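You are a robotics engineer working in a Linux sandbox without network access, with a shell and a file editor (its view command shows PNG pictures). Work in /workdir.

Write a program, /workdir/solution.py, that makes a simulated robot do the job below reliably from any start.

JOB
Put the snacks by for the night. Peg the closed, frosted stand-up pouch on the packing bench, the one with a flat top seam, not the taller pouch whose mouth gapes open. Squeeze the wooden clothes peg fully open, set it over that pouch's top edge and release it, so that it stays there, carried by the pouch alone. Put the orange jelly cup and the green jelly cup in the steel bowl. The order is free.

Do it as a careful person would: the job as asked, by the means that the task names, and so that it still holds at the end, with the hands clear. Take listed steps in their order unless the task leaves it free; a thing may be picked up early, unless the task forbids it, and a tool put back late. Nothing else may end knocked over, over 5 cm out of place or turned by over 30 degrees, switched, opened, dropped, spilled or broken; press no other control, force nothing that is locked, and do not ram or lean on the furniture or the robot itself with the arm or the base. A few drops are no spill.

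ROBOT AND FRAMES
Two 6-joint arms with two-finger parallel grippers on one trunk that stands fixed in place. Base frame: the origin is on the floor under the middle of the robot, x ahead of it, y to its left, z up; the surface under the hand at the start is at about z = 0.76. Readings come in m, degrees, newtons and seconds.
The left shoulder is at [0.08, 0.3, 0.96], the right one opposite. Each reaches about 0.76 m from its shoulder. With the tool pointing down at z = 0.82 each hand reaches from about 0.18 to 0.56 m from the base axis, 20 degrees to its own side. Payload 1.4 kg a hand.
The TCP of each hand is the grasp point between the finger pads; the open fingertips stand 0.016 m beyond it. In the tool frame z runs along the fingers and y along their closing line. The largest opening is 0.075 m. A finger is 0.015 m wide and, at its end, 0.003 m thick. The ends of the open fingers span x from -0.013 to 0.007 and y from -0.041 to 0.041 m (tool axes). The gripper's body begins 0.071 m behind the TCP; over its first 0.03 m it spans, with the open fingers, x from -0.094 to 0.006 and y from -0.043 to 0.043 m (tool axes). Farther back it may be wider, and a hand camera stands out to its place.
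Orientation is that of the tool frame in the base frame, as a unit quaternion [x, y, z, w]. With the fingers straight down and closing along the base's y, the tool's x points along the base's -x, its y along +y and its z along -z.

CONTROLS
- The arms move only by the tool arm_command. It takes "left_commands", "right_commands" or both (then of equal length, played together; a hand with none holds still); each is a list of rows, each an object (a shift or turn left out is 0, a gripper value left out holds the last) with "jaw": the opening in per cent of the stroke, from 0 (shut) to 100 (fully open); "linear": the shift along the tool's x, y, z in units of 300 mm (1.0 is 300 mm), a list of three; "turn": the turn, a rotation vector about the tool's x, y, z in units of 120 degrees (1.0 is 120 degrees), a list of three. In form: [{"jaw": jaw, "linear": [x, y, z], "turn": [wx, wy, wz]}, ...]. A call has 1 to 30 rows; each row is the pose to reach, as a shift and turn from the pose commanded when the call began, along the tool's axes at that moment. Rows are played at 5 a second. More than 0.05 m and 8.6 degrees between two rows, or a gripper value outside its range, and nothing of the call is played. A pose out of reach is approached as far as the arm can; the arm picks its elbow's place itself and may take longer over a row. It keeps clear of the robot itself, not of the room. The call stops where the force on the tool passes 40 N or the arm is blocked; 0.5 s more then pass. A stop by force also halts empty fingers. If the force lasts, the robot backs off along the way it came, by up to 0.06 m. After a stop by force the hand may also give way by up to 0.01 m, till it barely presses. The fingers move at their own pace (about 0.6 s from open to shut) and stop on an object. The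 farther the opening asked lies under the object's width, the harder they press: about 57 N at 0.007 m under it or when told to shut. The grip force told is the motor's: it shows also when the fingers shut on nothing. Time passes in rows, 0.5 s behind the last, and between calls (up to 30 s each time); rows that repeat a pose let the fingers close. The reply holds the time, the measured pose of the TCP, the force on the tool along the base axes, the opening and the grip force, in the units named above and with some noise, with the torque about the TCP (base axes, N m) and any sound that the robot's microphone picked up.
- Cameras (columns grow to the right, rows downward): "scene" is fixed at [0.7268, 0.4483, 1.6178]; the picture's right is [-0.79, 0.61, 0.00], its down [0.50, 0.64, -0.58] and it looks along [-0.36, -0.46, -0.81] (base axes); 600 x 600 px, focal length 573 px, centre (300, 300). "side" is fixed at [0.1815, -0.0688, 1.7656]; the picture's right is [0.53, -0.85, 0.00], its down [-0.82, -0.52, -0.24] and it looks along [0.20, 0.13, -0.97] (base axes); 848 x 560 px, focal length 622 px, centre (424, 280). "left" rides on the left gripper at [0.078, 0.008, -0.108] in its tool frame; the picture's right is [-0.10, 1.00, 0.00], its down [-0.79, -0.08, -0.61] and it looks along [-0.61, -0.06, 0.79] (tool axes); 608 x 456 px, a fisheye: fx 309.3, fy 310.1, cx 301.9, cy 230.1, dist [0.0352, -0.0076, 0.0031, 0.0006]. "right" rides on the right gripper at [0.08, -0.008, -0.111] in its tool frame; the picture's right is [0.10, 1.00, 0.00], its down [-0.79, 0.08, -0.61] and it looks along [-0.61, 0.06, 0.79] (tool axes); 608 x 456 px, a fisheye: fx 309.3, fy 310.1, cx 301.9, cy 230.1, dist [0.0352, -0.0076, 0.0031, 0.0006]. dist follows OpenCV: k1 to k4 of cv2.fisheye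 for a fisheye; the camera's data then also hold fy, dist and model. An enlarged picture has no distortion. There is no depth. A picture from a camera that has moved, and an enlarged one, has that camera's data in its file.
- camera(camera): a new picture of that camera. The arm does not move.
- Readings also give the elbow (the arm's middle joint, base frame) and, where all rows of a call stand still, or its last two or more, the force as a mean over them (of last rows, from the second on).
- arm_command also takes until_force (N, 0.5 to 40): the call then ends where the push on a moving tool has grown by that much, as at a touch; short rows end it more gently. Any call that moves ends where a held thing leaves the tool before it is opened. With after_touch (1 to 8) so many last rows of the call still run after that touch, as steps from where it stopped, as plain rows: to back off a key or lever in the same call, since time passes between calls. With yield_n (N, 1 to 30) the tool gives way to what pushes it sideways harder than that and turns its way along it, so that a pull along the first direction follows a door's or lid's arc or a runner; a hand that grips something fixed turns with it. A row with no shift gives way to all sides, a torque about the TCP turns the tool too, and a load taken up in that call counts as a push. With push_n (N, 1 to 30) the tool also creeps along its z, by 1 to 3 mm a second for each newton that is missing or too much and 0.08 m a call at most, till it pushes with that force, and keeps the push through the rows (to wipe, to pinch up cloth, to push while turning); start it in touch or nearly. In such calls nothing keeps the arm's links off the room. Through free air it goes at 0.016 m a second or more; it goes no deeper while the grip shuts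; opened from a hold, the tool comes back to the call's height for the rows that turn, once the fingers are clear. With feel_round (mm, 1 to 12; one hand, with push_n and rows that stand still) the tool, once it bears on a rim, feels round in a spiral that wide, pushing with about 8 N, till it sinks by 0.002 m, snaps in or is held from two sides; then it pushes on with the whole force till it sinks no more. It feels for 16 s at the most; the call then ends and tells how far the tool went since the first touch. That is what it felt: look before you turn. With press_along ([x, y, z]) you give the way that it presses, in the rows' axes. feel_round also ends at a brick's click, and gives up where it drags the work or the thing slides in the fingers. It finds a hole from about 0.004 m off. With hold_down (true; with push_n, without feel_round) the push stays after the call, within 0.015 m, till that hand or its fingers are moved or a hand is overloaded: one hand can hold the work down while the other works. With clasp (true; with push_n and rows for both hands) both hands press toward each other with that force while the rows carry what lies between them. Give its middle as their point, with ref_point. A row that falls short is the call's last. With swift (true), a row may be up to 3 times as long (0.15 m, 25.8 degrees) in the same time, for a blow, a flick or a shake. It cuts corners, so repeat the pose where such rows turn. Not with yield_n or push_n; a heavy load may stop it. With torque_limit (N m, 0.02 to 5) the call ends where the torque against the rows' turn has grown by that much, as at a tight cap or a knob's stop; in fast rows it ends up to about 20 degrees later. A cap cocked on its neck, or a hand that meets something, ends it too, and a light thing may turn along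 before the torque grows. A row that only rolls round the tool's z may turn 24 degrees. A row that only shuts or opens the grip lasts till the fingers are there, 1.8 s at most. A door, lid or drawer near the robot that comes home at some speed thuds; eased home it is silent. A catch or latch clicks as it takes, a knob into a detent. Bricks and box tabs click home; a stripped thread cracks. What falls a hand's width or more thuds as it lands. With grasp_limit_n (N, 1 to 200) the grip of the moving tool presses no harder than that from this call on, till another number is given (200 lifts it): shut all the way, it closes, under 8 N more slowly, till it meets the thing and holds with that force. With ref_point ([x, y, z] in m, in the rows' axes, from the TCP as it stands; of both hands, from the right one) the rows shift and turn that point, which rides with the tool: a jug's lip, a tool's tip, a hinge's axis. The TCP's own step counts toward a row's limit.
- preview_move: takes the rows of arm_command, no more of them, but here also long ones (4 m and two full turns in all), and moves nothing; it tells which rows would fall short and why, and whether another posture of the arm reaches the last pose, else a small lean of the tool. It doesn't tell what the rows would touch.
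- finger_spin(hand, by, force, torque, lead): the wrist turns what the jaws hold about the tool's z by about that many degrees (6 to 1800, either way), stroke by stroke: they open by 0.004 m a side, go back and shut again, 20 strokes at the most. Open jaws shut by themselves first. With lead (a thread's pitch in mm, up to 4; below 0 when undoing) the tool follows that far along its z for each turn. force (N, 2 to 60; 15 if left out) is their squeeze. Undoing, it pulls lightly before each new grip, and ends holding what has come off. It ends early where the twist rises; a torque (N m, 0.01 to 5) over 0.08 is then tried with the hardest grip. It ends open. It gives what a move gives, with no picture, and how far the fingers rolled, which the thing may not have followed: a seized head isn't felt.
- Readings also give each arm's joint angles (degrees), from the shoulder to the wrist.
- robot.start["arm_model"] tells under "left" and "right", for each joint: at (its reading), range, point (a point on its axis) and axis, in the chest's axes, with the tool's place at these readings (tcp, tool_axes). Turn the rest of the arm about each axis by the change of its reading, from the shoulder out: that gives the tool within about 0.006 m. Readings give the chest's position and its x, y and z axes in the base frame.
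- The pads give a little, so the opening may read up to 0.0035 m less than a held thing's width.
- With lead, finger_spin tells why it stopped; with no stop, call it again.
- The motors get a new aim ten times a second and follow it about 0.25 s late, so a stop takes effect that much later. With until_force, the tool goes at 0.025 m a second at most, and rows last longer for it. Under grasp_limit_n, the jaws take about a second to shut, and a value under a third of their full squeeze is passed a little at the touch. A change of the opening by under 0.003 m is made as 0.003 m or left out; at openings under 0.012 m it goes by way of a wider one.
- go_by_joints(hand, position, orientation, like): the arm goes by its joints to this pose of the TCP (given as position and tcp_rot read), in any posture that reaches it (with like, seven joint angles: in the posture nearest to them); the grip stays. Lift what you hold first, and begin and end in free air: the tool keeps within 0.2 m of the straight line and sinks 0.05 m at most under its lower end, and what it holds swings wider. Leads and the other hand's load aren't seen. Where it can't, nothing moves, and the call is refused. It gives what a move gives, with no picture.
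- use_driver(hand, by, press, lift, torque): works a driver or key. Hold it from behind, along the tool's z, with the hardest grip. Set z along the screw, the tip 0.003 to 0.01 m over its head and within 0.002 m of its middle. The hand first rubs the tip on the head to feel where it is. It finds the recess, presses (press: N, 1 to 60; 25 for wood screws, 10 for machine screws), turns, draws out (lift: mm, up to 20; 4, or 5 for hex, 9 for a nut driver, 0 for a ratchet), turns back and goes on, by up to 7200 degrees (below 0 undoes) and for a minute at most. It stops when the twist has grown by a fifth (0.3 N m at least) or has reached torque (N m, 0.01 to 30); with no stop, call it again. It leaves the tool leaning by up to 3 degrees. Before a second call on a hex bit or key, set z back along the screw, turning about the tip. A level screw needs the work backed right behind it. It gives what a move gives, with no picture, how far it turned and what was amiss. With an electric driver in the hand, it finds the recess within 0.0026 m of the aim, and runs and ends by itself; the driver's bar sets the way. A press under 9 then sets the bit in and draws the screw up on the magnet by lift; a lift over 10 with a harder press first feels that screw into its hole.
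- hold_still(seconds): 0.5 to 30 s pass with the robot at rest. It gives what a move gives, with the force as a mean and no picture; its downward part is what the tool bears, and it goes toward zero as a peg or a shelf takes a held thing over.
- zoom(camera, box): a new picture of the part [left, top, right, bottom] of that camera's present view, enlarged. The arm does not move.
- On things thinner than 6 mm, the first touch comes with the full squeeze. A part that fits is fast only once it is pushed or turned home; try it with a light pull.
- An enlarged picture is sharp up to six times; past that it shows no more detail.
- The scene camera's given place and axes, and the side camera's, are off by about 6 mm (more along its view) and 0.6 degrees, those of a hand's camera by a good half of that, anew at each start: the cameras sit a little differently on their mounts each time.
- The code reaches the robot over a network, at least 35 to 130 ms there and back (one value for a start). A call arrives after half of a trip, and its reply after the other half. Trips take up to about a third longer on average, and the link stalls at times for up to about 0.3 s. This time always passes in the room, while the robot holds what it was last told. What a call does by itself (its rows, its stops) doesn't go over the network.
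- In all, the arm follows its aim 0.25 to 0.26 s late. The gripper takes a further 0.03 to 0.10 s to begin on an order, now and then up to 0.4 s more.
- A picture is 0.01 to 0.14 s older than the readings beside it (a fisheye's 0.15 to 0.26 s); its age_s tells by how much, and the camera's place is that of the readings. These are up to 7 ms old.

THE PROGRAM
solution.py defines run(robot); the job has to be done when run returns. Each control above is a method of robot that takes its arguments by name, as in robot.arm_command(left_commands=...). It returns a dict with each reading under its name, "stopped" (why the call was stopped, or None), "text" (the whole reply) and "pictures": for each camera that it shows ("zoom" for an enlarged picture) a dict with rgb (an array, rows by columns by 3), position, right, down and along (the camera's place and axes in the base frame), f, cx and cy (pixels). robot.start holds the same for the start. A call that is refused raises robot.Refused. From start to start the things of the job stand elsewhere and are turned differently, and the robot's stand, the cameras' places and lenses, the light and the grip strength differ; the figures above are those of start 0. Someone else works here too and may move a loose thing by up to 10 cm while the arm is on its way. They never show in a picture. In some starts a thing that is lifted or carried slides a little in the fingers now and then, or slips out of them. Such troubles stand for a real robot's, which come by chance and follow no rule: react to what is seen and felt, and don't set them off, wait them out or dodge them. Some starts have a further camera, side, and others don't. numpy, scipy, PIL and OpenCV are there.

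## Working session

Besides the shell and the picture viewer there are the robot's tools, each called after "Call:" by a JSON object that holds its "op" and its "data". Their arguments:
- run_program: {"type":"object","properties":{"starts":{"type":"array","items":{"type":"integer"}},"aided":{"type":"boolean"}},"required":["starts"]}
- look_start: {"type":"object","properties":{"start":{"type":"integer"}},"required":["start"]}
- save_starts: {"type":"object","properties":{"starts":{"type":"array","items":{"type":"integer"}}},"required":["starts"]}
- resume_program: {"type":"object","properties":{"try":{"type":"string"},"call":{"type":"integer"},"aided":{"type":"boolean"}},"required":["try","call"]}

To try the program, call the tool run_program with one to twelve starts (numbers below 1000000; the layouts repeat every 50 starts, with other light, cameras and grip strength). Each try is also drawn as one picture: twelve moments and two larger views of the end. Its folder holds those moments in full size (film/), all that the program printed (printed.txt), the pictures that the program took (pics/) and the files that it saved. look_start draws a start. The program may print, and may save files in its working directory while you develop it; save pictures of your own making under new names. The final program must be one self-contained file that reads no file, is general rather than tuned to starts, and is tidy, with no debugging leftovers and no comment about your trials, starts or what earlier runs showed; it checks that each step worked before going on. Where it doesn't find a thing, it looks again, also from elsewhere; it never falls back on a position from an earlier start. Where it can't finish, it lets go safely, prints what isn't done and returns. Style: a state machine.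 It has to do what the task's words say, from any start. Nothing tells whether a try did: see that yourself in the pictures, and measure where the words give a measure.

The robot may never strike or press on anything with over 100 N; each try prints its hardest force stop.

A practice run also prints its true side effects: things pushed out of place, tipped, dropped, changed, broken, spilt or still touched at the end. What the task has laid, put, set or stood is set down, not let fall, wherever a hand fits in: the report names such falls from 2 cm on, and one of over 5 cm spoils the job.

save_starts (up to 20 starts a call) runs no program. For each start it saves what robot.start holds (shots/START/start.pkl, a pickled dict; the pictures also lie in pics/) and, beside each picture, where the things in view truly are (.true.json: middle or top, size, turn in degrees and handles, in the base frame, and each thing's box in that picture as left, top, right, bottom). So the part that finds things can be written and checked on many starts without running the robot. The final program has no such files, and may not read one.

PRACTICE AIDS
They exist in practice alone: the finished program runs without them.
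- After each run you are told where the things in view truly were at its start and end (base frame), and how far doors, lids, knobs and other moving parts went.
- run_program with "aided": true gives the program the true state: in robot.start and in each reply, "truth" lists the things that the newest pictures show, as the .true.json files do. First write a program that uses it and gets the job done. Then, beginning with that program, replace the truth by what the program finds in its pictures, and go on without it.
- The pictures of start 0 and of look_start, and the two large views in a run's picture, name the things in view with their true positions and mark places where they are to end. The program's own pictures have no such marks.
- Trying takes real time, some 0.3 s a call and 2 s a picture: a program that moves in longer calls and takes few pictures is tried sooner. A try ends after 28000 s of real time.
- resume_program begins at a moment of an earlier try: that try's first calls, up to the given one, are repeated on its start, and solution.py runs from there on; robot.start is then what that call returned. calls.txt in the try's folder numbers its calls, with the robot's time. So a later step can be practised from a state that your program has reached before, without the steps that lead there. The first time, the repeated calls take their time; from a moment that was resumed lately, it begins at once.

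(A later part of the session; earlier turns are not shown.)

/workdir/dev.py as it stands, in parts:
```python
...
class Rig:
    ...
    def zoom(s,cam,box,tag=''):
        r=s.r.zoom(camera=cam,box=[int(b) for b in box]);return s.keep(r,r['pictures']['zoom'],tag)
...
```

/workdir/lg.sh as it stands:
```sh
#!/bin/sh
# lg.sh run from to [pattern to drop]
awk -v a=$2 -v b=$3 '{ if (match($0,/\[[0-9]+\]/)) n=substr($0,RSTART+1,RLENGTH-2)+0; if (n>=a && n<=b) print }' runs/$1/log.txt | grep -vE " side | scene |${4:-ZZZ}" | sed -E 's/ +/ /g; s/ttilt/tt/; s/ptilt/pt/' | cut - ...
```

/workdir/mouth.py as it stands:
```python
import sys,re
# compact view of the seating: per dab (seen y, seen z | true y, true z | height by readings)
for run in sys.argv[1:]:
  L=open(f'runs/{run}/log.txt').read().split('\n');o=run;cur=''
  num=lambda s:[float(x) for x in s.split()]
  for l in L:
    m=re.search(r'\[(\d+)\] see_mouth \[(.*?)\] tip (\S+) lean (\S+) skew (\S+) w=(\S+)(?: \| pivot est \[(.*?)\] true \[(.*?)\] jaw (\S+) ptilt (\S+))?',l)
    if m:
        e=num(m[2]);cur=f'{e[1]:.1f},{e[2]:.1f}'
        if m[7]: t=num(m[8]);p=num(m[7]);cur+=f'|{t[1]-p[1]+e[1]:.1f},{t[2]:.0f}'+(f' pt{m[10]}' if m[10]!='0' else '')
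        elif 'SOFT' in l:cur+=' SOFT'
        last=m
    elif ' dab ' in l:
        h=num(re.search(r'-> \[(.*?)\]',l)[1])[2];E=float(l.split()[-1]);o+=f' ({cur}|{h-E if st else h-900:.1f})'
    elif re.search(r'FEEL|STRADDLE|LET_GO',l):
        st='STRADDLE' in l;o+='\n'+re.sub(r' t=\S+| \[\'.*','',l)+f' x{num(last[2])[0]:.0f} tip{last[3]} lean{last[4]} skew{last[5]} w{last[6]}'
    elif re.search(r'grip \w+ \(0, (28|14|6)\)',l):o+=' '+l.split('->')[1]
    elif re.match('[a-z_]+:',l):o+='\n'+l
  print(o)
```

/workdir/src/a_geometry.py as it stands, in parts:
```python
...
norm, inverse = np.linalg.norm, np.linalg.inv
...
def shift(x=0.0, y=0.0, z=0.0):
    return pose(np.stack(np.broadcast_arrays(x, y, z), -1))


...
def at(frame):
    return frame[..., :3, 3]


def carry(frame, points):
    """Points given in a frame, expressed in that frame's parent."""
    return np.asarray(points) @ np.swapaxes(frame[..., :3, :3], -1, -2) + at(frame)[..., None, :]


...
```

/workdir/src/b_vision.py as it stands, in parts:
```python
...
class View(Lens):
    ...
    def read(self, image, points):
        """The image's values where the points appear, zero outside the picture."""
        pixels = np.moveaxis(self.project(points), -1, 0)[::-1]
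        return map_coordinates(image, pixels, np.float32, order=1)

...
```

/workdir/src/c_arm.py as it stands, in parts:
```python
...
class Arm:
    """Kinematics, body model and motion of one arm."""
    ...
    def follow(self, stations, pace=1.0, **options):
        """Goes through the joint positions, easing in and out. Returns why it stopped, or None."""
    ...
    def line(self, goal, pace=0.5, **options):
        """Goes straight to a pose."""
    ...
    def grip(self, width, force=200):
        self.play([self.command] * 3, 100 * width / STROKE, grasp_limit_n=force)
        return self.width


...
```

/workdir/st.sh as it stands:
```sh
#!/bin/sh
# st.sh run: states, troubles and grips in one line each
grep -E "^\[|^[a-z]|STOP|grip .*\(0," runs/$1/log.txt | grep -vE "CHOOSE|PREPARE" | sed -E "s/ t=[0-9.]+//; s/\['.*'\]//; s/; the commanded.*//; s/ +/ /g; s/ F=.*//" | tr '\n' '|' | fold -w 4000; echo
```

Call:
{"op": "run_program", "data": {"starts": [19,2,5,6], "aided": true}}

```text
start 19: the program ran to its end; ended at 1114 s after 616 calls; force stops 0; side effects: none; picture: runs/071_start19/film.png
truly, at the start (base frame, m): clothes peg jaw middle [0.447, 0.04, 0.769], turned to -0.0 degrees (shut 0.0, open 12.0); clothes peg middle [0.451, 0.042, 0.763], turned -154.0 degrees; green wafer roll pouch middle [0.554, 0.132, 0.84], turned 96.0 degrees; jelly cup middle [0.358, 0.133, 0.771], turned -118.0 degrees; steel mixing bowl middle [0.704, -0.132, 0.805], turned 143.0 degrees; jelly cup middle [0.433, -0.022, 0.771], turned 2.0 degrees; sealer timer dial middle [0.561, -0.365, 0.791], turned to 0.0 degrees (shut 0.0, open 240.0); memo pad middle [0.579, 0.33, 0.764], turned -110.0 degrees; clear wrapper middle [0.621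, 0.361, 0.76], its own corners [[0.588, 0.399, 0.76], [0.58, 0.33, 0.76], [0.655, 0.322, 0.76], [0.662, 0.391, 0.76]], 100% lying open; sealer arm middle [0.713, -0.37, 0.902], turned to -0.0 degrees (shut 0.0, open 20.0); heat sealer middle [0.73, -0.37, 0.809], turned -90.0 degrees; tea carton flap middle [0.727, 0.212, 0.768], turned to 52.0 degrees (shut 0.0, open 88.0); foil tea packet middle [0.795, 0.217, 0.77], turned 94.0 degrees; tea carton middle [0.793, 0.217, 0.772], turned 94.0 degrees
truly, at the end (base frame, m): clothes peg jaw middle [0.56, 0.086, 0.946], turned to 4.5 degrees (shut 0.0, open 12.0); clothes peg middle [0.553, 0.087, 0.951], turned -99.0 degrees; green wafer roll pouch middle [0.557, 0.131, 0.84], turned 88.0 degrees; jelly cup middle [0.712, -0.108, 0.775], turned 174.0 degrees; steel mixing bowl middle [0.704, -0.132, 0.805], turned 143.0 degrees; jelly cup middle [0.718, -0.154, 0.775], turned -13.0 degrees; sealer timer dial middle [0.561, -0.365, 0.791], turned to 0.0 degrees (shut 0.0, open 240.0); memo pad middle [0.579, 0.33, 0.764], turned -110.0 degrees; sealer arm middle [0.713, -0.37, 0.902], turned to -0.0 degrees (shut 0.0, open 20.0); clear wrapper middle [0.621, 0.361, 0.76], its own corners [[0.588, 0.399, 0.76], [0.58, 0.33, 0.76], [0.655, 0.322, 0.76], [0.662, 0.391, 0.76]], 100% lying open
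truly, parts that move: clothes peg jaw turns from 0 (shut) to 12 (open) degrees: -0 at the start, -0 to 12 on the way, 4.5 at the end; sealer timer dial turns from 0 (shut) to 240 (open) degrees: 0 at the start, 0 to 0 on the way, 0 at the end; sealer arm turns from 0 (shut) to 20 (open) degrees: -0 at the start, -0 to -0 on the way, -0 at the end; tea carton flap turns from 0 (shut) to 88 (open) degrees: 52 at the start, 52 to 52 on the way, 52 at the end
take: the green is not where it was
feel_edge: the pouch's top edge is not to be felt
feel_edge: the pouch's top edge is not to be felt
hover: the top of the pouch is out of reach
hover: the top of the pouch is out of reach
hover: the top of the pouch is out of reach
All done.

start 2: the program ran to its end; ended at 333 s after 205 calls; force stops 0; side effects: none; picture: runs/071_start2/film.png
truly, at the start (base frame, m): clothes peg jaw middle [0.345, -0.034, 0.769], turned to -0.0 degrees (shut 0.0, open 12.0); clothes peg middle [0.346, -0.039, 0.763], turned 107.0 degrees; green wafer roll pouch middle [0.472, 0.147, 0.84], turned -160.0 degrees; jelly cup middle [0.359, 0.264, 0.771], turned -56.0 degrees; steel mixing bowl middle [0.7, -0.151, 0.805], turned -155.0 degrees; jelly cup middle [0.453, -0.053, 0.771], turned -3.0 degrees; memo pad middle [0.579, 0.28, 0.764], turned -110.0 degrees; sealer timer dial middle [0.561, -0.415, 0.791], turned to 0.0 degrees (shut 0.0, open 240.0); clear wrapper middle [0.621, 0.311, 0.76], its own corners [[0.588, 0.349, 0.76], [0.58, 0.28, 0.76], [0.655, 0.272, 0.76], [0.662, 0.341, 0.76]], 100% lying open; sealer arm middle [0.713, -0.42, 0.902], turned to -0.0 degrees (shut 0.0, open 20.0); heat sealer middle [0.73, -0.42, 0.809], turned -90.0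 degrees; tea carton flap middle [0.727, 0.162, 0.768], turned to 52.0 degrees (shut 0.0, open 88.0); foil tea packet middle [0.795, 0.167, 0.77], turned 94.0 degrees; tea carton middle [0.793, 0.167, 0.772], turned 94.0 degrees
truly, at the end (base frame, m): clothes peg jaw middle [0.427, 0.129, 0.948], turned to 4.9 degrees (shut 0.0, open 12.0); clothes peg middle [0.43, 0.123, 0.953], turned -173.0 degrees; green wafer roll pouch middle [0.472, 0.147, 0.84], turned -159.0 degrees; jelly cup middle [0.714, -0.135, 0.775], turned -132.0 degrees; steel mixing bowl middle [0.7, -0.151, 0.805], turned -155.0 degrees; jelly cup middle [0.711, -0.174, 0.775], turned -9.0 degrees; sealer timer dial middle [0.561, -0.415, 0.791], turned to 0.0 degrees (shut 0.0, open 240.0); memo pad middle [0.579, 0.28, 0.764], turned -110.0 degrees; clear wrapper middle [0.621, 0.311, 0.76], its own corners [[0.588, 0.349, 0.76], [0.58, 0.28, 0.76], [0.655, 0.272, 0.76], [0.662, 0.341, 0.76]], 100% lying open; sealer arm middle [0.713, -0.42, 0.902], turned to -0.0 degrees (shut 0.0, open 20.0)
truly, parts that move: clothes peg jaw turns from 0 (shut) to 12 (open) degrees: -0 at the start, -0 to 12 on the way, 4.9 at the end; sealer timer dial turns from 0 (shut) to 240 (open) degrees: 0 at the start, 0 to 0 on the way, 0 at the end; sealer arm turns from 0 (shut) to 20 (open) degrees: -0 at the start, -0 to -0 on the way, -0 at the end; tea carton flap turns from 0 (shut) to 88 (open) degrees: 52 at the start, 52 to 52 on the way, 52 at the end
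All done.

start 5: the program ran to its end; ended at 277 s after 172 calls; force stops 0; side effects: none; picture: runs/071_start5/film.png
truly, at the start (base frame, m): clothes peg jaw middle [0.472, 0.031, 0.769], turned to -0.0 degrees (shut 0.0, open 12.0); clothes peg middle [0.467, 0.03, 0.763], turned 18.0 degrees; green wafer roll pouch middle [0.61, 0.075, 0.84], turned 132.0 degrees; jelly cup middle [0.316, 0.002, 0.771], turned 41.0 degrees; steel mixing bowl middle [0.714, -0.252, 0.805], turned 11.0 degrees; jelly cup middle [0.326, -0.157, 0.771], turned -146.0 degrees; memo pad middle [0.579, 0.23, 0.764], turned -110.0 degrees; sealer timer dial middle [0.561, -0.465, 0.791], turned to 0.0 degrees (shut 0.0, open 240.0); clear wrapper middle [0.621, 0.261, 0.76], its own corners [[0.588, 0.299, 0.76], [0.58, 0.23, 0.76], [0.655, 0.222, 0.76], [0.662, 0.291, 0.76]], 100% lying open; sealer arm middle [0.713, -0.47, 0.902], turned to -0.0 degrees (shut 0.0, open 20.0); heat sealer middle [0.73, -0.47, 0.809], turned -90.0 degrees; tea carton flap middle [0.727, 0.112, 0.768], turned to 52.0 degrees (shut 0.0, open 88.0)
truly, at the end (base frame, m): clothes peg jaw middle [0.571, 0.104, 0.947], turned to 4.7 degrees (shut 0.0, open 12.0); clothes peg middle [0.576, 0.108, 0.952], turned 104.0 degrees; green wafer roll pouch middle [0.61, 0.075, 0.84], turned 133.0 degrees; jelly cup middle [0.724, -0.228, 0.775], turned -42.0 degrees; steel mixing bowl middle [0.714, -0.252, 0.805], turned 10.0 degrees; jelly cup middle [0.723, -0.275, 0.775], turned -161.0 degrees; sealer timer dial middle [0.561, -0.465, 0.791], turned to 0.0 degrees (shut 0.0, open 240.0); memo pad middle [0.579, 0.23, 0.764], turned -110.0 degrees; clear wrapper middle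 [0.621, 0.261, 0.76], its own corners [[0.588, 0.299, 0.76], [0.58, 0.23, 0.76], [0.655, 0.222, 0.76], [0.662, 0.291, 0.76]], 100% lying open; sealer arm middle [0.713, -0.47, 0.902], turned to -0.0 degrees (shut 0.0, open 20.0)
truly, parts that move: clothes peg jaw turns from 0 (shut) to 12 (open) degrees: -0 at the start, -0 to 12 on the way, 4.7 at the end; sealer timer dial turns from 0 (shut) to 240 (open) degrees: 0 at the start, 0 to 0 on the way, 0 at the end; sealer arm turns from 0 (shut) to 20 (open) degrees: -0 at the start, -0 to -0 on the way, -0 at the end; tea carton flap turns from 0 (shut) to 88 (open) degrees: 52 at the start, 52 to 52 on the way, 52 at the end
All done.

start 6: the program ran to its end; ended at 348 s after 305 calls; force stops 0; side effects: none; picture: runs/071_start6/film.png
truly, at the start (base frame, m): clothes peg jaw middle [0.423, 0.02, 0.769], turned to -0.0 degrees (shut 0.0, open 12.0); clothes peg middle [0.419, 0.018, 0.763], turned 23.0 degrees; green wafer roll pouch middle [0.594, 0.042, 0.84], turned -50.0 degrees; jelly cup middle [0.307, 0.014, 0.771], turned 18.0 degrees; steel mixing bowl middle [0.618, -0.262, 0.805], turned 39.0 degrees; jelly cup middle [0.374, -0.091, 0.771], turned -13.0 degrees; memo pad middle [0.579, 0.23, 0.764], turned -110.0 degrees; sealer timer dial middle [0.561, -0.465, 0.791], turned to 0.0 degrees (shut 0.0, open 240.0); clear wrapper middle [0.621, 0.261, 0.76], its own corners [[0.588, 0.299, 0.76], [0.58, 0.23, 0.76], [0.655, 0.222, 0.76], [0.662, 0.291, 0.76]], 100% lying open; sealer arm middle [0.713, -0.47, 0.902], turned to -0.0 degrees (shut 0.0, open 20.0); heat sealer middle [0.73, -0.47, 0.809], turned -90.0 degrees; tea carton flap middle [0.727,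 0.112, 0.768], turned to 52.0 degrees (shut 0.0, open 88.0)
truly, at the end (base frame, m): clothes peg jaw middle [0.542, 0.096, 0.77], turned to -0.0 degrees (shut 0.0, open 12.0); clothes peg middle [0.54, 0.091, 0.763], turned 70.0 degrees; green wafer roll pouch middle [0.595, 0.042, 0.84]; jelly cup middle [0.606, -0.242, 0.775], turned -72.0 degrees; steel mixing bowl middle [0.618, -0.262, 0.805], turned 39.0 degrees; jelly cup middle [0.603, -0.28, 0.775], turned -12.0 degrees; sealer timer dial middle [0.561, -0.465, 0.791], turned to 0.0 degrees (shut 0.0, open 240.0); memo pad middle [0.579, 0.23, 0.764], turned -110.0 degrees; clear wrapper middle [0.621, 0.261, 0.76], its own corners [[0.588, 0.299, 0.76], [0.58, 0.23, 0.76], [0.655, 0.222, 0.76], [0.662, 0.291, 0.76]], 100% lying open; sealer arm middle [0.713, -0.47, 0.902], turned to -0.0 degrees (shut 0.0, open 20.0)
truly, parts that move: clothes peg jaw turns from 0 (shut) to 12 (open) degrees: -0 at the start, -0 to 12 on the way, -0 at the end; sealer timer dial turns from 0 (shut) to 240 (open) degrees: 0 at the start, 0 to 0 on the way, 0 at the end; sealer arm turns from 0 (shut) to 20 (open) degrees: -0 at the start, -0 to -0 on the way, -0 at the end; tea carton flap turns from 0 (shut) to 88 (open) degrees: 52 at the start, 52 to 52 on the way, 52 at the end
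e: no hand can get at the peg
take: no hand can get at the peg
take: no hand can get at the peg
take: no hand can get at the peg
take: no hand can get at the peg
take: no hand can get at the peg
take: no hand can get at the peg
take: no hand can get at the peg
take: no hand can get at the peg
inspect: the peg is not where it was
take: no hand can get at the peg
take: no hand can get at the peg
take: no hand can get at the peg
take: no hand can get at the peg
Not done: the peg on the closed pouch
```

```bash
cd /workdir; for s in 19 2 5 6; do echo == $s; ./st.sh 071_start$s | cut -c1-1500; done; python3 mouth.py 071_start19 071_start2 071_start5 071_start6
```

```text
== 19
[9] INSPECT None|[17] TAKE right|take: the green is not where it was|[20] RECOVER right|[26] INSPECT right|[34] TAKE right| [45] grip right (0, 18) -> 0.0268|[46] PUT_IN_BOWL right|[68] INSPECT right|[77] TAKE right| [86] grip right (0, 18) -> 0.0268|[87] PUT_IN_BOWL right|[106] INSPECT right|[113] TAKE left| [126] grip left (0, 200) -> 0.0087|[127] RELAY left|[144] INSPECT left|[151] TAKE left| [171] grip left (0, 200) -> 0.0076|[173] HOVER left|[184] FEEL_EDGE left|feel_edge: the pouch's top edge is not to be felt|[225] RECOVER left|[243] INSPECT left|[250] TAKE left| [264] grip left (0, 200) -> 0.0108|[265] RELAY left|[276] INSPECT left|[283] TAKE left| [306] grip left (0, 200) -> 0.008|[308] HOVER left|[320] FEEL_EDGE left|feel_edge: the pouch's top edge is not to be felt|[361] RECOVER left|[375] INSPECT left|[382] TAKE right| [406] grip right (0, 200) -> 0.011|[407] RELAY right|[419] INSPECT right|[426] TAKE right| [439] grip right (0, 200) -> 0.0082|[441] HOVER right|hover: the top of the pouch is out of reach|[441] RECOVER right|[454] INSPECT right|[461] TAKE right| [471] grip right (0, 200) ->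 0.0074|[473] HOVER right|hover: the top of the pouch is out of reach|[473] RECOVER right|[487] INSPECT right|[494] TAKE right| [505] grip right (0, 200) -> 0.0074|[507] HOVER right|hover: the top of the pouch is out of reach|[507] RECOVER right|[522] INSPECT right|[529] TAKE right| [543] grip right (0, 200) -> 0.0082|[545] HOVER right|[564] FEEL_EDGE right|[601] STRADDLE right|[
== 2
[9] INSPECT None|[17] TAKE right| [28] grip right (0, 18) -> 0.027|[29] PUT_IN_BOWL right|[49] INSPECT right|[56] TAKE left| [65] grip left (0, 18) -> 0.0259|[66] RELAY left|[79] INSPECT left|[86] TAKE right| [97] grip right (0, 18) -> 0.0261|[98] PUT_IN_BOWL right|[115] INSPECT right|[123] TAKE left| [132] grip left (0, 200) -> 0.0088|[133] RELAY left|[147] INSPECT left|[154] TAKE left| [165] grip left (0, 200) -> 0.0074|[167] HOVER left|[177] FEEL_EDGE left|[190] STRADDLE left|[195] LET_GO left| [196] grip left (0, 28) -> 0.0074| [197] grip left (0, 14) -> 0.0075| [198] grip left (0, 6) -> 0.0094|[201] CHECK_PEG left|
== 5
[9] INSPECT None|[17] TAKE right| [28] grip right (0, 18) -> 0.0273|[29] PUT_IN_BOWL right|[48] INSPECT right|[55] TAKE right| [64] grip right (0, 18) -> 0.0269|[65] PUT_IN_BOWL right|[82] INSPECT right|[89] TAKE left| [102] grip left (0, 200) -> 0.009|[103] RELAY left|[115] INSPECT left|[122] TAKE left| [132] grip left (0, 200) -> 0.0074|[134] HOVER left|[144] FEEL_EDGE left|[157] STRADDLE left|[162] LET_GO left| [163] grip left (0, 28) -> 0.007| [164] grip left (0, 14) -> 0.0074| [165] grip left (0, 6) -> 0.0094|[168] CHECK_PEG left|
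== 6
[9] INSPECT None|[17] TAKE right| [26] grip right (0, 18) -> 0.027|[27] PUT_IN_BOWL right|[46] INSPECT right|[53] TAKE right| [64] grip right (0, 18) -> 0.0265|[65] PUT_IN_BOWL right|[82] INSPECT right|[90] TAKE left| [99] grip left (0, 200) -> 0.0086|[100] RELAY left|[114] INSPECT left|[121] TAKE left| [134] grip left (0, 200) -> 0.0083|[136] HOVER left| STOP stopped in row 13 (left hand): the held thing left the tool|hover: the left arm stopped: stopped in row 13 (left hand): the held thing left the tool|[137] RECOVER left|[142] INSPECT left|[149] TAKE left|take: no hand can get at the peg|[149] RECOVER left|[153] INSPECT left|[160] TAKE left|take: no hand can get at the peg|[160] RECOVER left|[164] INSPECT left|[171] TAKE left|take: no hand can get at the peg|[171] RECOVER left|[175] INSPECT left|[182] TAKE left|take: no hand can get at the peg|[182] RECOVER left|[186] INSPECT left|[193] TAKE left|take: no hand can get at the peg|[193] RECOVER left|[197] INSPECT left|[204] TAKE left|take: no hand can get at the peg|[204] RECOVER left|[208] INSPECT left|[215] TAKE left|take: no hand can get at the peg|[215] RECOVER left|[219] INSPECT left|[226] TAKE left|take: no hand can get at the peg|[226] RECOVER left|[230] INSPECT left|[237] TAKE left|take: no hand can get at the peg|[237] RECOVER left|[241] INSPECT left|[248] TAKE left|take: no hand can get at the peg|[248] RECOVER left|[252] INSPECT left|inspect: the peg is not where it was|[260] RECOVER left|[264] INSPECT left|[271]
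071_start19
take: the green is not where it was
[184] FEEL_EDGE x38 tip-7.5 lean1.1 skew-0.3 w0.0074 (5.6,8.0|6.1,7|38.8) (7.7,5.8|7.1,6|36.4) (7.1,6.4|7.1,6|36.2) (5.7,7.2|4.9,8|38.8) (4.6,4.0|3.8,5|35.1) (6.9,4.7|7.1,4|34.4) (6.1,2.9|6.0,2|32.8) (7.1,-0.4|7.6,-1|29.2) (6.1,0.0|5.5,-1|29.7) (6.4,0.2|6.1,-1|29.9) (6.2,0.0|5.1,-1 pt1|29.8) (5.8,1.6|4.2,-2 pt1|30.3) (6.1,1.7|4.6,-1|29.9) (5.4,2.1|3.9,-2 pt1|30.3) (7.5,2.5|4.3,-2 pt2|30.3) (6.9,2.2|2.8,-2 pt2|30.7) (5.3,0.1|0.7,-1 pt3|31.0) (6.8,0.1|1.9,-2 pt3|30.9) (4.9,1.1|-0.4,-2 pt3|31.1) (9.9,-2.0|2.6,-4 pt5|30.2)
feel_edge: the pouch's top edge is not to be felt
[320] FEEL_EDGE x23 tip-8.0 lean1.2 skew-0.4 w0.0068 (5.3,4.9|5.7,5|33.7) (5.5,5.3|5.9,5|34.5) (6.1,2.7|5.9,2|30.7) (6.5,6.5|6.7,5|34.0) (6.1,3.3|6.7,3|32.0) (4.7,2.0|5.5,1|30.4) (5.0,2.0|5.5,0|29.0) (5.8,3.1|6.5,-1|28.8) (6.2,3.8|6.5,-1|28.7) (6.2,3.6|7.8,0|29.3) (6.6,3.3|6.9,-1|27.8) (5.5,3.1|4.9,-1 pt1|28.9) (6.6,3.1|4.9,-2 pt1|28.4) (6.8,2.7|4.4,-2 pt1|28.5) (6.2,2.9|4.5,-1 pt2|29.1) (5.5,2.7|2.0,-1 pt2|29.4) (6.9,0.6|2.7,-1 pt2|29.1) (7.3,-0.4|2.6,-2 pt3|29.1) (7.2,-1.7|3.1,-2 pt3|28.8) (7.9,-1.4|2.7,-2 pt3|28.4)
feel_edge: the pouch's top edge is not to be felt
hover: the top of the pouch is out of reach
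hover: the top of the pouch is out of reach
hover: the top of the pouch is out of reach
[564] FEEL_EDGE x-45 tip-8.1 lean7.3 skew-1.0 w0.008 (9.9,11.1|10.2,12|40.6) (6.7,11.5|8.1,10|39.5) (6.4,13.7|6.8,12|41.7) (6.9,11.3|8.0,10|39.3) (6.8,13.3|6.7,12|41.0) (5.3,7.4|6.0,6|34.9) (6.6,4.6|7.2,2|31.9) (5.7,4.0|6.0,2|31.7) (6.0,6.5|5.9,5|34.0) (7.2,0.9|7.1,-1|28.5) (5.7,0.8|4.9,-1|28.5) (6.0,0.6|5.7,-1|28.3) (7.3,0.1|6.9,-1|27.8) (4.9,1.1|4.5,-1|28.5) (5.5,0.5|4.3,-1 pt1|28.8) (5.7,1.3|5.5,0|29.1) (5.6,0.3|4.0,-1 pt1|28.4) (6.7,-0.5|4.8,-2 pt1|28.3)
[601] STRADDLE x-35 tip-10.4 lean5.3 skew0.1 w0.0078 (0.7,-5.6|0.6,-7|-6.0) (1.6,-1.6|1.1,-3|-2.5)
[606] LET_GO x-38 tip-9.9 lean4.7 skew0.3 w0.0078  0.008 F=31.1  0.0086 F=17.2  0.0093 F=9.6
071_start2
[177] FEEL_EDGE x45 tip-1.2 lean0.9 skew0.1 w0.0072 (8.2,4.4|7.6,4|27.8) (6.5,1.7|6.6,0|24.6) (6.8,0.6|6.1,0|23.8) (7.4,0.5|8.1,0|23.9) (6.2,-0.3|7.0,0|24.1) (5.7,0.5|6.8,0|23.9)
[190] STRADDLE x42 tip-0.8 lean-0.1 skew0.7 w0.0072 (-1.6,1.6|-0.6,0 pt1|0.4) (-0.5,-1.8|0.3,-3|-3.0)
[195] LET_GO x44 tip-2.0 lean0.6 skew0.9 w0.0072  0.0074 F=29.1  0.0075 F=17.6  0.0094 F=7.6
071_start5
[144] FEEL_EDGE x44 tip-0.6 lean0.5 skew0.0 w0.007 (9.2,5.4|10.4,4|19.4) (7.7,1.0|8.3,2|16.3) (7.1,-0.5|7.4,0|14.5) (6.6,-0.9|7.4,0|14.1) (4.9,-0.2|5.7,0|14.5) (6.2,-0.6|6.2,0|14.5)
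[157] STRADDLE x39 tip-2.1 lean-0.6 skew0.2 w0.0066 (0.8,-0.4|0.7,0|0.4) (0.1,-3.2|0.2,-3|-3.0)
[162] LET_GO x42 tip-1.6 lean-0.2 skew1.0 w0.0066  0.007 F=28.5  0.0074 F=17.1  0.0094 F=9.5
071_start6
hover: the left arm stopped: stopped in row 13 (left hand): the held thing left the tool; the commanded pose is now the measured one
take: no hand can get at the peg
take: no hand can get at the peg
take: no hand can get at the peg
take: no hand can get at the peg
take: no hand can get at the peg
take: no hand can get at the peg
take: no hand can get at the peg
take: no hand can get at the peg
take: no hand can get at the peg
take: no hand can get at the peg
inspect: the peg is not where it was
take: no hand can get at the peg
take: no hand can get at the peg
take: no hand can get at the peg
take: no hand can get at the peg
```

```bash
cd /workdir && ./lg.sh 071_start6 130 150 ZZZ 200; grep -n "pouch q" runs/071_start6/log.txt | sed -n '8,13p' | cut -c1-120; sed -n 134,142p runs/071_start6/calls.txt | cut -c1-200; ls runs/071_start6/pics | sed -n '75,100p' | tr '\n' ' '
```

```text
 [130] line left left [-0.2 0.4 0.3 -0.2 0.1 -0. ] F=[-0.9, -1.3, 2.1] w=0.0278
 [131] #78 left peg q=0.98 at [388. 23.5 763.3] err [10. 6.5 -4.7] yaw -2.4 tt 90 intool [13. 1.2 25.6] up [-2.5 57.2 -2.8]
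 [131] #79 left peg q=0.98 at [388. 23.5 763.3] err [10. 6.5 -4.7] yaw -2.4 tt 90 intool [13. 1.2 25.6] up [-2.5 57.2 -2.8]
 [132] line left left [ 0. 0.6 1.9 0. -0.1 -0.2] F=[-2.8, 4.6, 3.6] w=0.0278
 [133] #80 left peg q=0.98 at [386.9 22.2 763.3] err [ 8.9 5.2 -4.7] yaw -2.5 tt 90 intool [12.9 0.4 25.5] up [-3. 57.1 -3.1]
 [133] #81 left peg q=0.98 at [386.9 22.2 763.3] err [ 8.9 5.2 -4.7] yaw -2.5 tt 90 intool [12.9 0.4 25.5] up [-3. 57.1 -3.1]
 SOUND ['heard: thud']
 [134] grip left (0, 200) -> 0.0083 F=53.6
 [135] line left left [ 0.1 2.3 -5.7 -0.7 -0.1 0.1] F=[0.5, 0.6, -2.3] w=0.0083
 [136] #82 left peg q=0.94 at [383.6 22.2 802.6] err [ 9.6 6.2 -3.4] yaw 3.0 tt 95 intool [14. -0.1 25.4] up [-4.1 57.1 -2.3]
[136] t=180.4 HOVER ['peg'] left
 STOP stopped in row 13 (left hand): the held thing left the tool; the commanded pose is now the measured one
hover: the left arm stopped: stopped in row 13 (left hand): the held thing left the tool; the commanded pose is now the measured one
[137] t=184.3 RECOVER ['peg'] left
 [138] grip left (0.044,) -> 0.0437 F=0.1
[139] t=191.9 CHOOSE ['peg'] left
[142] t=191.9 INSPECT ['peg'] left
 [142] choose_taker left
 [142] vantage left -3.36
 [142] vantage right -3.49
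 [148] #89 left peg q=0.94 at [540.2 101.8 754.8] err [ 0.2 10.8 -11.2] yaw -4.3 tt 0 intool [-20.5 4.3 206.1] up [ 1.2 0.7 57.3]
 [148] trim_cameras [-5.5 4.3 0. ]
 fork 0.547
 fork -0.547
 fork 0.003
 fork -0.003
[149] t=196.8 TAKE ['peg'] left
take: no hand can get at the peg
[149] t=196.8 RECOVER ['peg'] left
[150] t=202.5 CHOOSE ['peg'] left
107:  [85] #54 side pouch q=1.00 at [583.5  49.3 869.6] err [-10.5   7.3   5.1] yaw 0.5 ttilt 0
145:  [113] #66 side pouch q=1.00 at [589.7  46.1 868.1] err [-4.3  4.1  3.6] yaw 0.4 ttilt 0
152:  [117] #69 side pouch q=1.00 at [589.4  46.3 869.2] err [-4.6  4.3  4.7] yaw 0.5 ttilt 0
187:  [141] #84 side pouch q=1.00 at [588.1  44.8 870.3]
194:  [145] #87 side pouch q=1.00 at [588.   44.8 870.5]
207:  [152] #91 side pouch q=1.00 at [588.7  46.9 870.5]
134 178.8 s arm_command
135 180.4 s arm_command
136 180.5 s zoom
137 184.3 s arm_command
138 185.7 s arm_command
139 191.9 s arm_command
140 191.9 s camera
141 192.2 s zoom
142 193.1 s zoom
066_zoom.json 066_zoom.png 067_zoom.json 067_zoom.png 069_zoom.json 069_zoom.png 071_zoom.json 071_zoom.png 074_zoom.json 074_zoom.png 079_right.json 079_right.png 092_side.json 092_side.png 093_zoom.json 093_zoom.png 094_zoom.json 094_zoom.png 095_side.json 095_side.png 096_zoom.json 096_zoom.png 097_zoom.json 097_zoom.png 100_side.json 100_side.png 
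```

View /workdir/runs/071_start6/film.png

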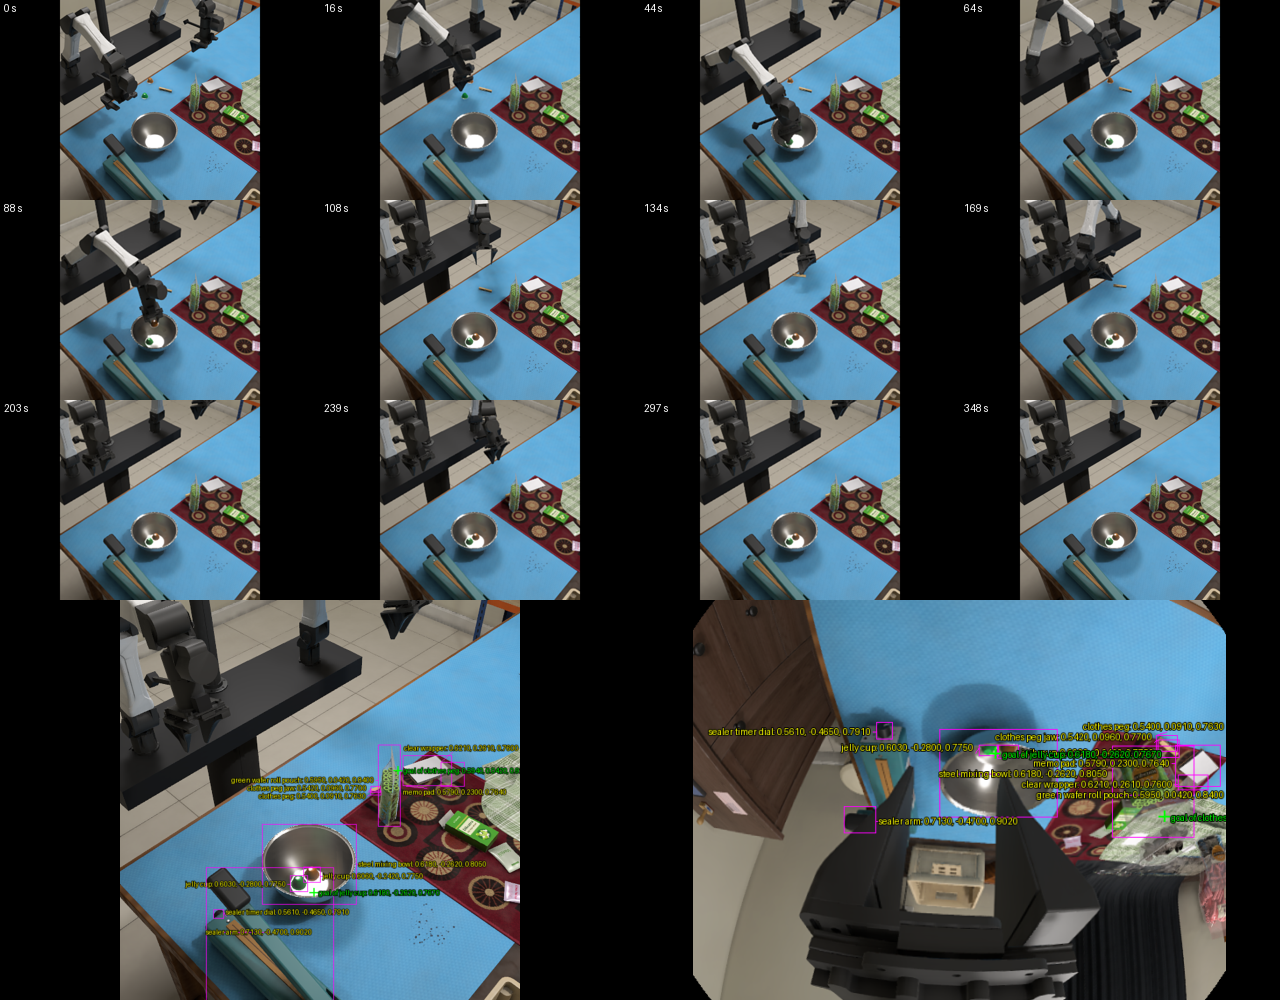

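```bash
cd /workdir && ls runs/071_start6 | grep -v "^fit"; ls runs/071_start6/film; cp solution.py /tmp/sol_keep.py; cat > solution.py <<'EOF'
import numpy as np
def run(robot):
    s=robot.start
    print({k:v for k,v in s.items() if k.startswith('left')})
    r=robot.camera(camera='scene'); 
    for t in r.get('truth',[]):
        if 'peg' in t['name'] or 'pouch' in t['name']: print({k:v for k,v in t.items() if k in('name','centre','yaw','tilt','now')})
    robot.zoom(camera='scene',box=[250,20,520,290])
    robot.camera(camera='left')
EOF
```

```text
calls.txt
film
film.png
log.txt
pics
printed.txt
solution.py
00_0s.png
01_16s.png
02_44s.png
03_64s.png
04_88s.png
05_108s.png
06_134s.png
07_169s.png
08_203s.png
09_239s.png
10_297s.png
11_348s.png
```

Call:
{"op": "resume_program", "data": {"try": "071_start6", "call": 137, "aided": true}}

```text
start 6: the program ran to its end; ended at 185 s after 3 calls; force stops 0; side effects: none; picture: runs/072_start6/film.png
truly, at the start (base frame, m): clothes peg jaw middle [0.423, 0.02, 0.769], turned to -0.0 degrees (shut 0.0, open 12.0); clothes peg middle [0.419, 0.018, 0.763], turned 23.0 degrees; green wafer roll pouch middle [0.594, 0.042, 0.84], turned -50.0 degrees; jelly cup middle [0.307, 0.014, 0.771], turned 18.0 degrees; steel mixing bowl middle [0.618, -0.262, 0.805], turned 39.0 degrees; jelly cup middle [0.374, -0.091, 0.771], turned -13.0 degrees; memo pad middle [0.579, 0.23, 0.764], turned -110.0 degrees; sealer timer dial middle [0.561, -0.465, 0.791], turned to 0.0 degrees (shut 0.0, open 240.0); clear wrapper middle [0.621, 0.261, 0.76], its own corners [[0.588, 0.299, 0.76], [0.58, 0.23, 0.76], [0.655, 0.222, 0.76], [0.662, 0.291, 0.76]], 100% lying open; sealer arm middle [0.713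, -0.47, 0.902], turned to -0.0 degrees (shut 0.0, open 20.0); heat sealer middle [0.73, -0.47, 0.809], turned -90.0 degrees; tea carton flap middle [0.727, 0.112, 0.768], turned to 52.0 degrees (shut 0.0, open 88.0)
truly, at the end (base frame, m): clothes peg jaw middle [0.542, 0.096, 0.77], turned to -0.0 degrees (shut 0.0, open 12.0); clothes peg middle [0.54, 0.091, 0.763], turned 70.0 degrees; green wafer roll pouch middle [0.594, 0.042, 0.84]; jelly cup middle [0.606, -0.242, 0.775], turned -72.0 degrees; steel mixing bowl middle [0.618, -0.262, 0.805], turned 39.0 degrees; jelly cup middle [0.603, -0.28, 0.775], turned -12.0 degrees; memo pad middle [0.579, 0.23, 0.764], turned -110.0 degrees; sealer timer dial middle [0.561, -0.465, 0.791], turned to 0.0 degrees (shut 0.0, open 240.0); tea carton flap middle [0.727, 0.112, 0.768], turned to 52.0 degrees (shut 0.0, open 88.0); clear wrapper middle [0.621, 0.261, 0.76], its own corners [[0.588, 0.299, 0.76], [0.58, 0.23, 0.76], [0.655, 0.222, 0.76], [0.662, 0.291, 0.76]], 100% lying open; sealer arm middle [0.713, -0.47, 0.902], turned to -0.0 degrees (shut 0.0, open 20.0)
truly, parts that move: clothes peg jaw turns from 0 (shut) to 12 (open) degrees: -0 at the start, -0 to 12 on the way, -0 at the end; sealer timer dial turns from 0 (shut) to 240 (open) degrees: 0 at the start, 0 to 0 on the way, 0 at the end; sealer arm turns from 0 (shut) to 20 (open) degrees: -0 at the start, -0 to -0 on the way, -0 at the end; tea carton flap turns from 0 (shut) to 88 (open) degrees: 52 at the start, 52 to 52 on the way, 52 at the end
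{'left_position': [0.4038, -0.0262, 0.9096], 'left_tcp_rot': [0.888, 0.377, 0.247, 0.089], 'left_contact_force': [0.1, -0.1, 0.0], 'left_torque': [-0.02, 0.0, -0.02], 'left_width': 0.0, 'left_grasp_force': 41.6, 'left_joint angles': [57.2, 34.3, 0.0, 85.7, 44.0, 116.1, -80.5], 'left_elbow': [0.1511, 0.1582, 1.178], "left joints allow a turn about the tool's z of": [30.0, -200.0]}
{'name': 'clothes peg jaw', 'centre': [0.542, 0.096, 0.77], 'now': -0.0}
{'name': 'clothes peg', 'centre': [0.54, 0.091, 0.763], 'yaw': 70.0, 'tilt': 0}
{'name': 'green wafer roll pouch', 'centre': [0.592, 0.04, 0.84]}
```

```bash
cd /workdir && cat > x_slip.py <<'EOF'

np.set_printoptions(precision=1, suppress=True, linewidth=200)
def run(robot):
    class L:
        readings = robot.start
        def move(s, **k):
            s.readings = robot.arm_command(**k); return s.readings['stopped']
    link = L(); arm = Arm(link, 'left')
    def show(tag):
        T = robot.camera(camera='left').get('truth', [])
        j = [t for t in T if t['name'] == 'clothes peg jaw']; p = [t for t in T if t['name'] == 'clothes peg']
        print(tag, link.readings['time'], arm.width, link.readings['left_grasp_force'], *([carry(inverse(arm.tool), [j[0]['pivot']])[0] * 1000, j[0]['now'], p[0]['tilt']] if j and p else []), at(arm.tool) * 1000)
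    arm.grip(0, FORCE); show('grip')
    print(arm.line(shift(z=0.03) @ arm.tool @ shift(z=-0.015))); show('lift')
    a = arm.joints; b = np.array([57.2, 34.3, 85.7, 44.0, 116.1, -80.5]); c = b + [-10, -15, -5, 0, 0, 30]
    for goal in (b, c, b, c):
        s = arm.follow([goal], 0.7); show(f'go {s}')
        if s: return
    arm.grip(0); show('squeeze')
    for goal in (b, c):
        s = arm.follow([goal], 0.7); show(f'go {s}')
        if s: return
EOF
(cat src/a_*.py src/c_*.py; echo "FORCE = 200"; cat x_slip.py) > solution.py
```

```text
(no output)
```

Call:
{"op": "resume_program", "data": {"try": "071_start6", "call": 132, "aided": true}}

```text
start 6: the program ran to its end; ended at 201 s after 18 calls; force stops 0; side effects: peg is still touched; peg jaw is still touched; picture: runs/073_start6/film.png
truly, at the start (base frame, m): clothes peg jaw middle [0.423, 0.02, 0.769], turned to -0.0 degrees (shut 0.0, open 12.0); clothes peg middle [0.419, 0.018, 0.763], turned 23.0 degrees; green wafer roll pouch middle [0.594, 0.042, 0.84], turned -50.0 degrees; jelly cup middle [0.307, 0.014, 0.771], turned 18.0 degrees; steel mixing bowl middle [0.618, -0.262, 0.805], turned 39.0 degrees; jelly cup middle [0.374, -0.091, 0.771], turned -13.0 degrees; memo pad middle [0.579, 0.23, 0.764], turned -110.0 degrees; sealer timer dial middle [0.561, -0.465, 0.791], turned to 0.0 degrees (shut 0.0, open 240.0); clear wrapper middle [0.621, 0.261, 0.76], its own corners [[0.588, 0.299, 0.76], [0.58, 0.23, 0.76], [0.655, 0.222, 0.76], [0.662, 0.291, 0.76]], 100% lying open; sealer arm middle [0.713, -0.47, 0.902], turned to -0.0 degrees (shut 0.0, open 20.0); heat sealer middle [0.73, -0.47, 0.809], turned -90.0 degrees; tea carton flap middle [0.727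, 0.112, 0.768], turned to 52.0 degrees (shut 0.0, open 88.0)
truly, at the end (base frame, m): clothes peg jaw middle [0.451, 0.037, 1.009], turned to 12.0 degrees (shut 0.0, open 12.0); clothes peg middle [0.454, 0.033, 1.016], turned 61.0 degrees; green wafer roll pouch middle [0.594, 0.042, 0.84], turned -50.0 degrees; jelly cup middle [0.606, -0.242, 0.775], turned -72.0 degrees; steel mixing bowl middle [0.618, -0.262, 0.805], turned 39.0 degrees; jelly cup middle [0.603, -0.28, 0.775], turned -12.0 degrees; sealer timer dial middle [0.561, -0.465, 0.791], turned to 0.0 degrees (shut 0.0, open 240.0); memo pad middle [0.579, 0.23, 0.764], turned -110.0 degrees; tea carton flap middle [0.727, 0.112, 0.768], turned to 52.0 degrees (shut 0.0, open 88.0); clear wrapper middle [0.621, 0.261, 0.76], its own corners [[0.588, 0.299, 0.76], [0.58, 0.23, 0.76], [0.655, 0.222, 0.76], [0.662, 0.291, 0.76]], 100% lying open; sealer arm middle [0.713, -0.47, 0.902], turned to -0.0 degrees (shut 0.0, open 20.0)
truly, parts that move: clothes peg jaw turns from 0 (shut) to 12 (open) degrees: -0 at the start, -0 to 12 on the way, 12 at the end; sealer timer dial turns from 0 (shut) to 240 (open) degrees: 0 at the start, 0 to 0 on the way, 0 at the end; sealer arm turns from 0 (shut) to 20 (open) degrees: -0 at the start, -0 to -0 on the way, -0 at the end; tea carton flap turns from 0 (shut) to 88 (open) degrees: 52 at the start, 52 to 52 on the way, 52 at the end
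grip 177.7 0.0081 54.2 [ 5.5 -2.5 18.3] 12.0 98 [367.5   8.5 779.1]
None
lift 179.4 0.0081 53.7 [ 4.7 -2.8 19. ] 12.0 97 [361.1   6.2 814. ]
go None 181.6 0.0081 54.2 [ 2.8 -3.3 15.5] 12.0 116 [402.7 -27.1 894.4]
go None 185.3 0.0081 53.4 [ 3.9 -6.9 12.2] 12.0 137 [ 447.8   29.3 1028. ]
go None 188.9 0.0081 53.6 [ 5.5 -3.9 16.1] 12.0 116 [407.  -28.1 908.2]
go None 192.6 0.0081 54.1 [ 4.6 -6.9 12.2] 12.0 137 [ 447.8   29.5 1026. ]
squeeze 193.8 0.0081 53.7 [ 4.6 -6.3 13. ] 12.0 137 [ 447.8   29.6 1026.2]
go None 197.5 0.0081 53.7 [ 5.4 -3.  16.1] 12.0 116 [406.5 -28.3 909.9]
go None 201.1 0.0081 53.7 [ 4.2 -6.5 12.9] 12.0 138 [ 448.    30.  1027.2]
```

```bash
cd /workdir && for f in runs/*/log.txt; do n=$(grep -c "STOP.*left the tool" $f); if [ $n -gt 0 ]; then echo "== $f"; grep -E "STOP.*left the tool|grip .*\(0|^\[" $f | grep -B2 "STOP" | sed -E "s/; the comm.*//; s/\['(.....).*\]/\1/" | tr '\n' '|' | cut -c1-420; echo; fi; done; grep -l "left the tool" runs/*/printed.txt | tr '\n' ' '; ls runs | tr '\n' ' '
```

```text
== runs/009_start0/log.txt
  [142] grip right (0.03,) -> 0.03 F=0.0|[145] t=195.2 SET_PEG ['peg'] left|   STOP stopped in row 6 (left hand): the held thing left the tool|

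== runs/053_start14/log.txt
  [56] grip right (0.052,) -> 0.0526 F=0.1|  [68] grip right (0, 18) -> 0.027 F=15.7|   STOP stopped in row 5 (right hand): the held thing left the tool|

== runs/059_start4/log.txt
[139] t=252.0 FEEL_EDGE ['peg'] right|[159] t=316.1 RECOVER ['peg'] right|   STOP stopped in row 7 (right hand): the held thing left the tool|--|  [588] grip left (0.028,) -> 0.028 F=0.1|  [601] grip left (0, 200) -> 0.0109 F=50.5|   STOP stopped in row 5 (left hand): the held thing left the tool|

== runs/067_start13/log.txt
  [155] grip right (0.03,) -> 0.0302 F=0.0|[156] t=219.4 SQUEEZE ['peg'] left|   STOP stopped in row 3 (left hand): the held thing left the tool|

== runs/067_start4/log.txt
  [75] grip right (0, 18) -> 0.0269 F=15.3|[76] t=90.3 PUT_IN_BOWL orang right|   STOP stopped in row 8 (right hand): the held thing left the tool|--|[179] t=248.9 HAND_OVER ['peg'] left|  [181] grip right (0.026,) -> 0.026 F=0.1|   STOP stopped in row 3 (right hand): the held thing left the tool|--|  [241] grip right (0.026,) -> 0.0263 F=0.0|  [250] grip right (0,) -> 0.0078 F=50.8|   STOP stopped in row 1 (right ha

== runs/069_start19/log.txt
  [155] grip left (0, 200) -> 0.0074 F=50.0|[157] t=181.7 HOVER ['peg'] left|   STOP stopped in row 14 (left hand): the held thing left the tool|

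== runs/069_start7/log.txt
  [66] grip right (0.028,) -> 0.0286 F=0.0|  [78] grip right (0, 200) -> 0.0079 F=55.4|   STOP stopped in row 5 (right hand): the held thing left the tool|

== runs/071_start6/log.txt
  [134] grip left (0, 200) -> 0.0083 F=53.6|[136] t=180.4 HOVER ['peg'] left|   STOP stopped in row 13 (left hand): the held thing left the tool|

runs/009_start0/printed.txt runs/012_start0/printed.txt runs/013_start0/printed.txt runs/014_start0/printed.txt runs/017_start0/printed.txt runs/027_start0/printed.txt runs/053_start14/printed.txt runs/059_start4/printed.txt runs/067_start13/printed.txt runs/067_start4/printed.txt runs/069_start19/printed.txt runs/069_start7/printed.txt 002_start0 003_start0 004_start0 005_start0 006_start0 006_start6 007_start0 007_start13 007_start15 007_start18 007_start2 007_start3 007_start4 007_start7 008_start0 008_start1 009_start0 010_start0 011_start0 012_start0 013_start0 014_start0 015_start0 016_start0 017_start0 018_start0 019_start0 020_start0 021_start0 022_start0 023_start0 024_start0 025_start0 026_start0 027_start0 028_start0 029_start0 030_start0 031_start0 032_start0 033_start0 034_start0 035_start0 036_start0 037_start0 038_start0 039_start0 040_start0 041_start0 042_start0 043_start0 044_start0 045_start0 046_start0 047_start0 048_start0 049_start14 049_start2 049_start4 049_start6 050_start2 051_start2 052_start0 052_start2 053_start0 053_start14 053_start2 053_start5 054_start0 055_start0 056_start3 057_start0 058_start0 059_start0 059_start16 059_start4 061_start4 062_start4 063_start4 064_start0 065_start4 066_start0 067_start0 067_start13 067_start4 068_start13 068_start4 069_start1 069_start13 069_start19 069_start7 070_start1 070_start19 070_start2 070_start3 071_start19 071_start2 071_start5 071_start6 072_start6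 073_start6 
```

```bash
cd /workdir && python3 - <<'EOF'
s=open('x_slip.py').read()
s=s.replace("""    for goal in (b, c):
        s = arm.follow([goal], 0.7); show(f'go {s}')
        if s: return
""","""    for f in (14, 6, 4, 3, 2):
        arm.grip(0, f); show(f'ease {f}')
    for goal in (b, c):
        s = arm.follow([goal], 0.7); show(f'go {s}')
        if s: return
    arm.grip(0); show('squeeze')
    arm.grip(0, 3); show('ease at once')
    arm.grip(0); show('squeeze')
""").replace("(b, c, b, c)","(b, c)")
open('x_slip.py','w').write(s)
EOF
(cat src/a_*.py src/c_*.py; echo "FORCE = 4"; cat x_slip.py) > solution.py
```

```text
(no output)
```

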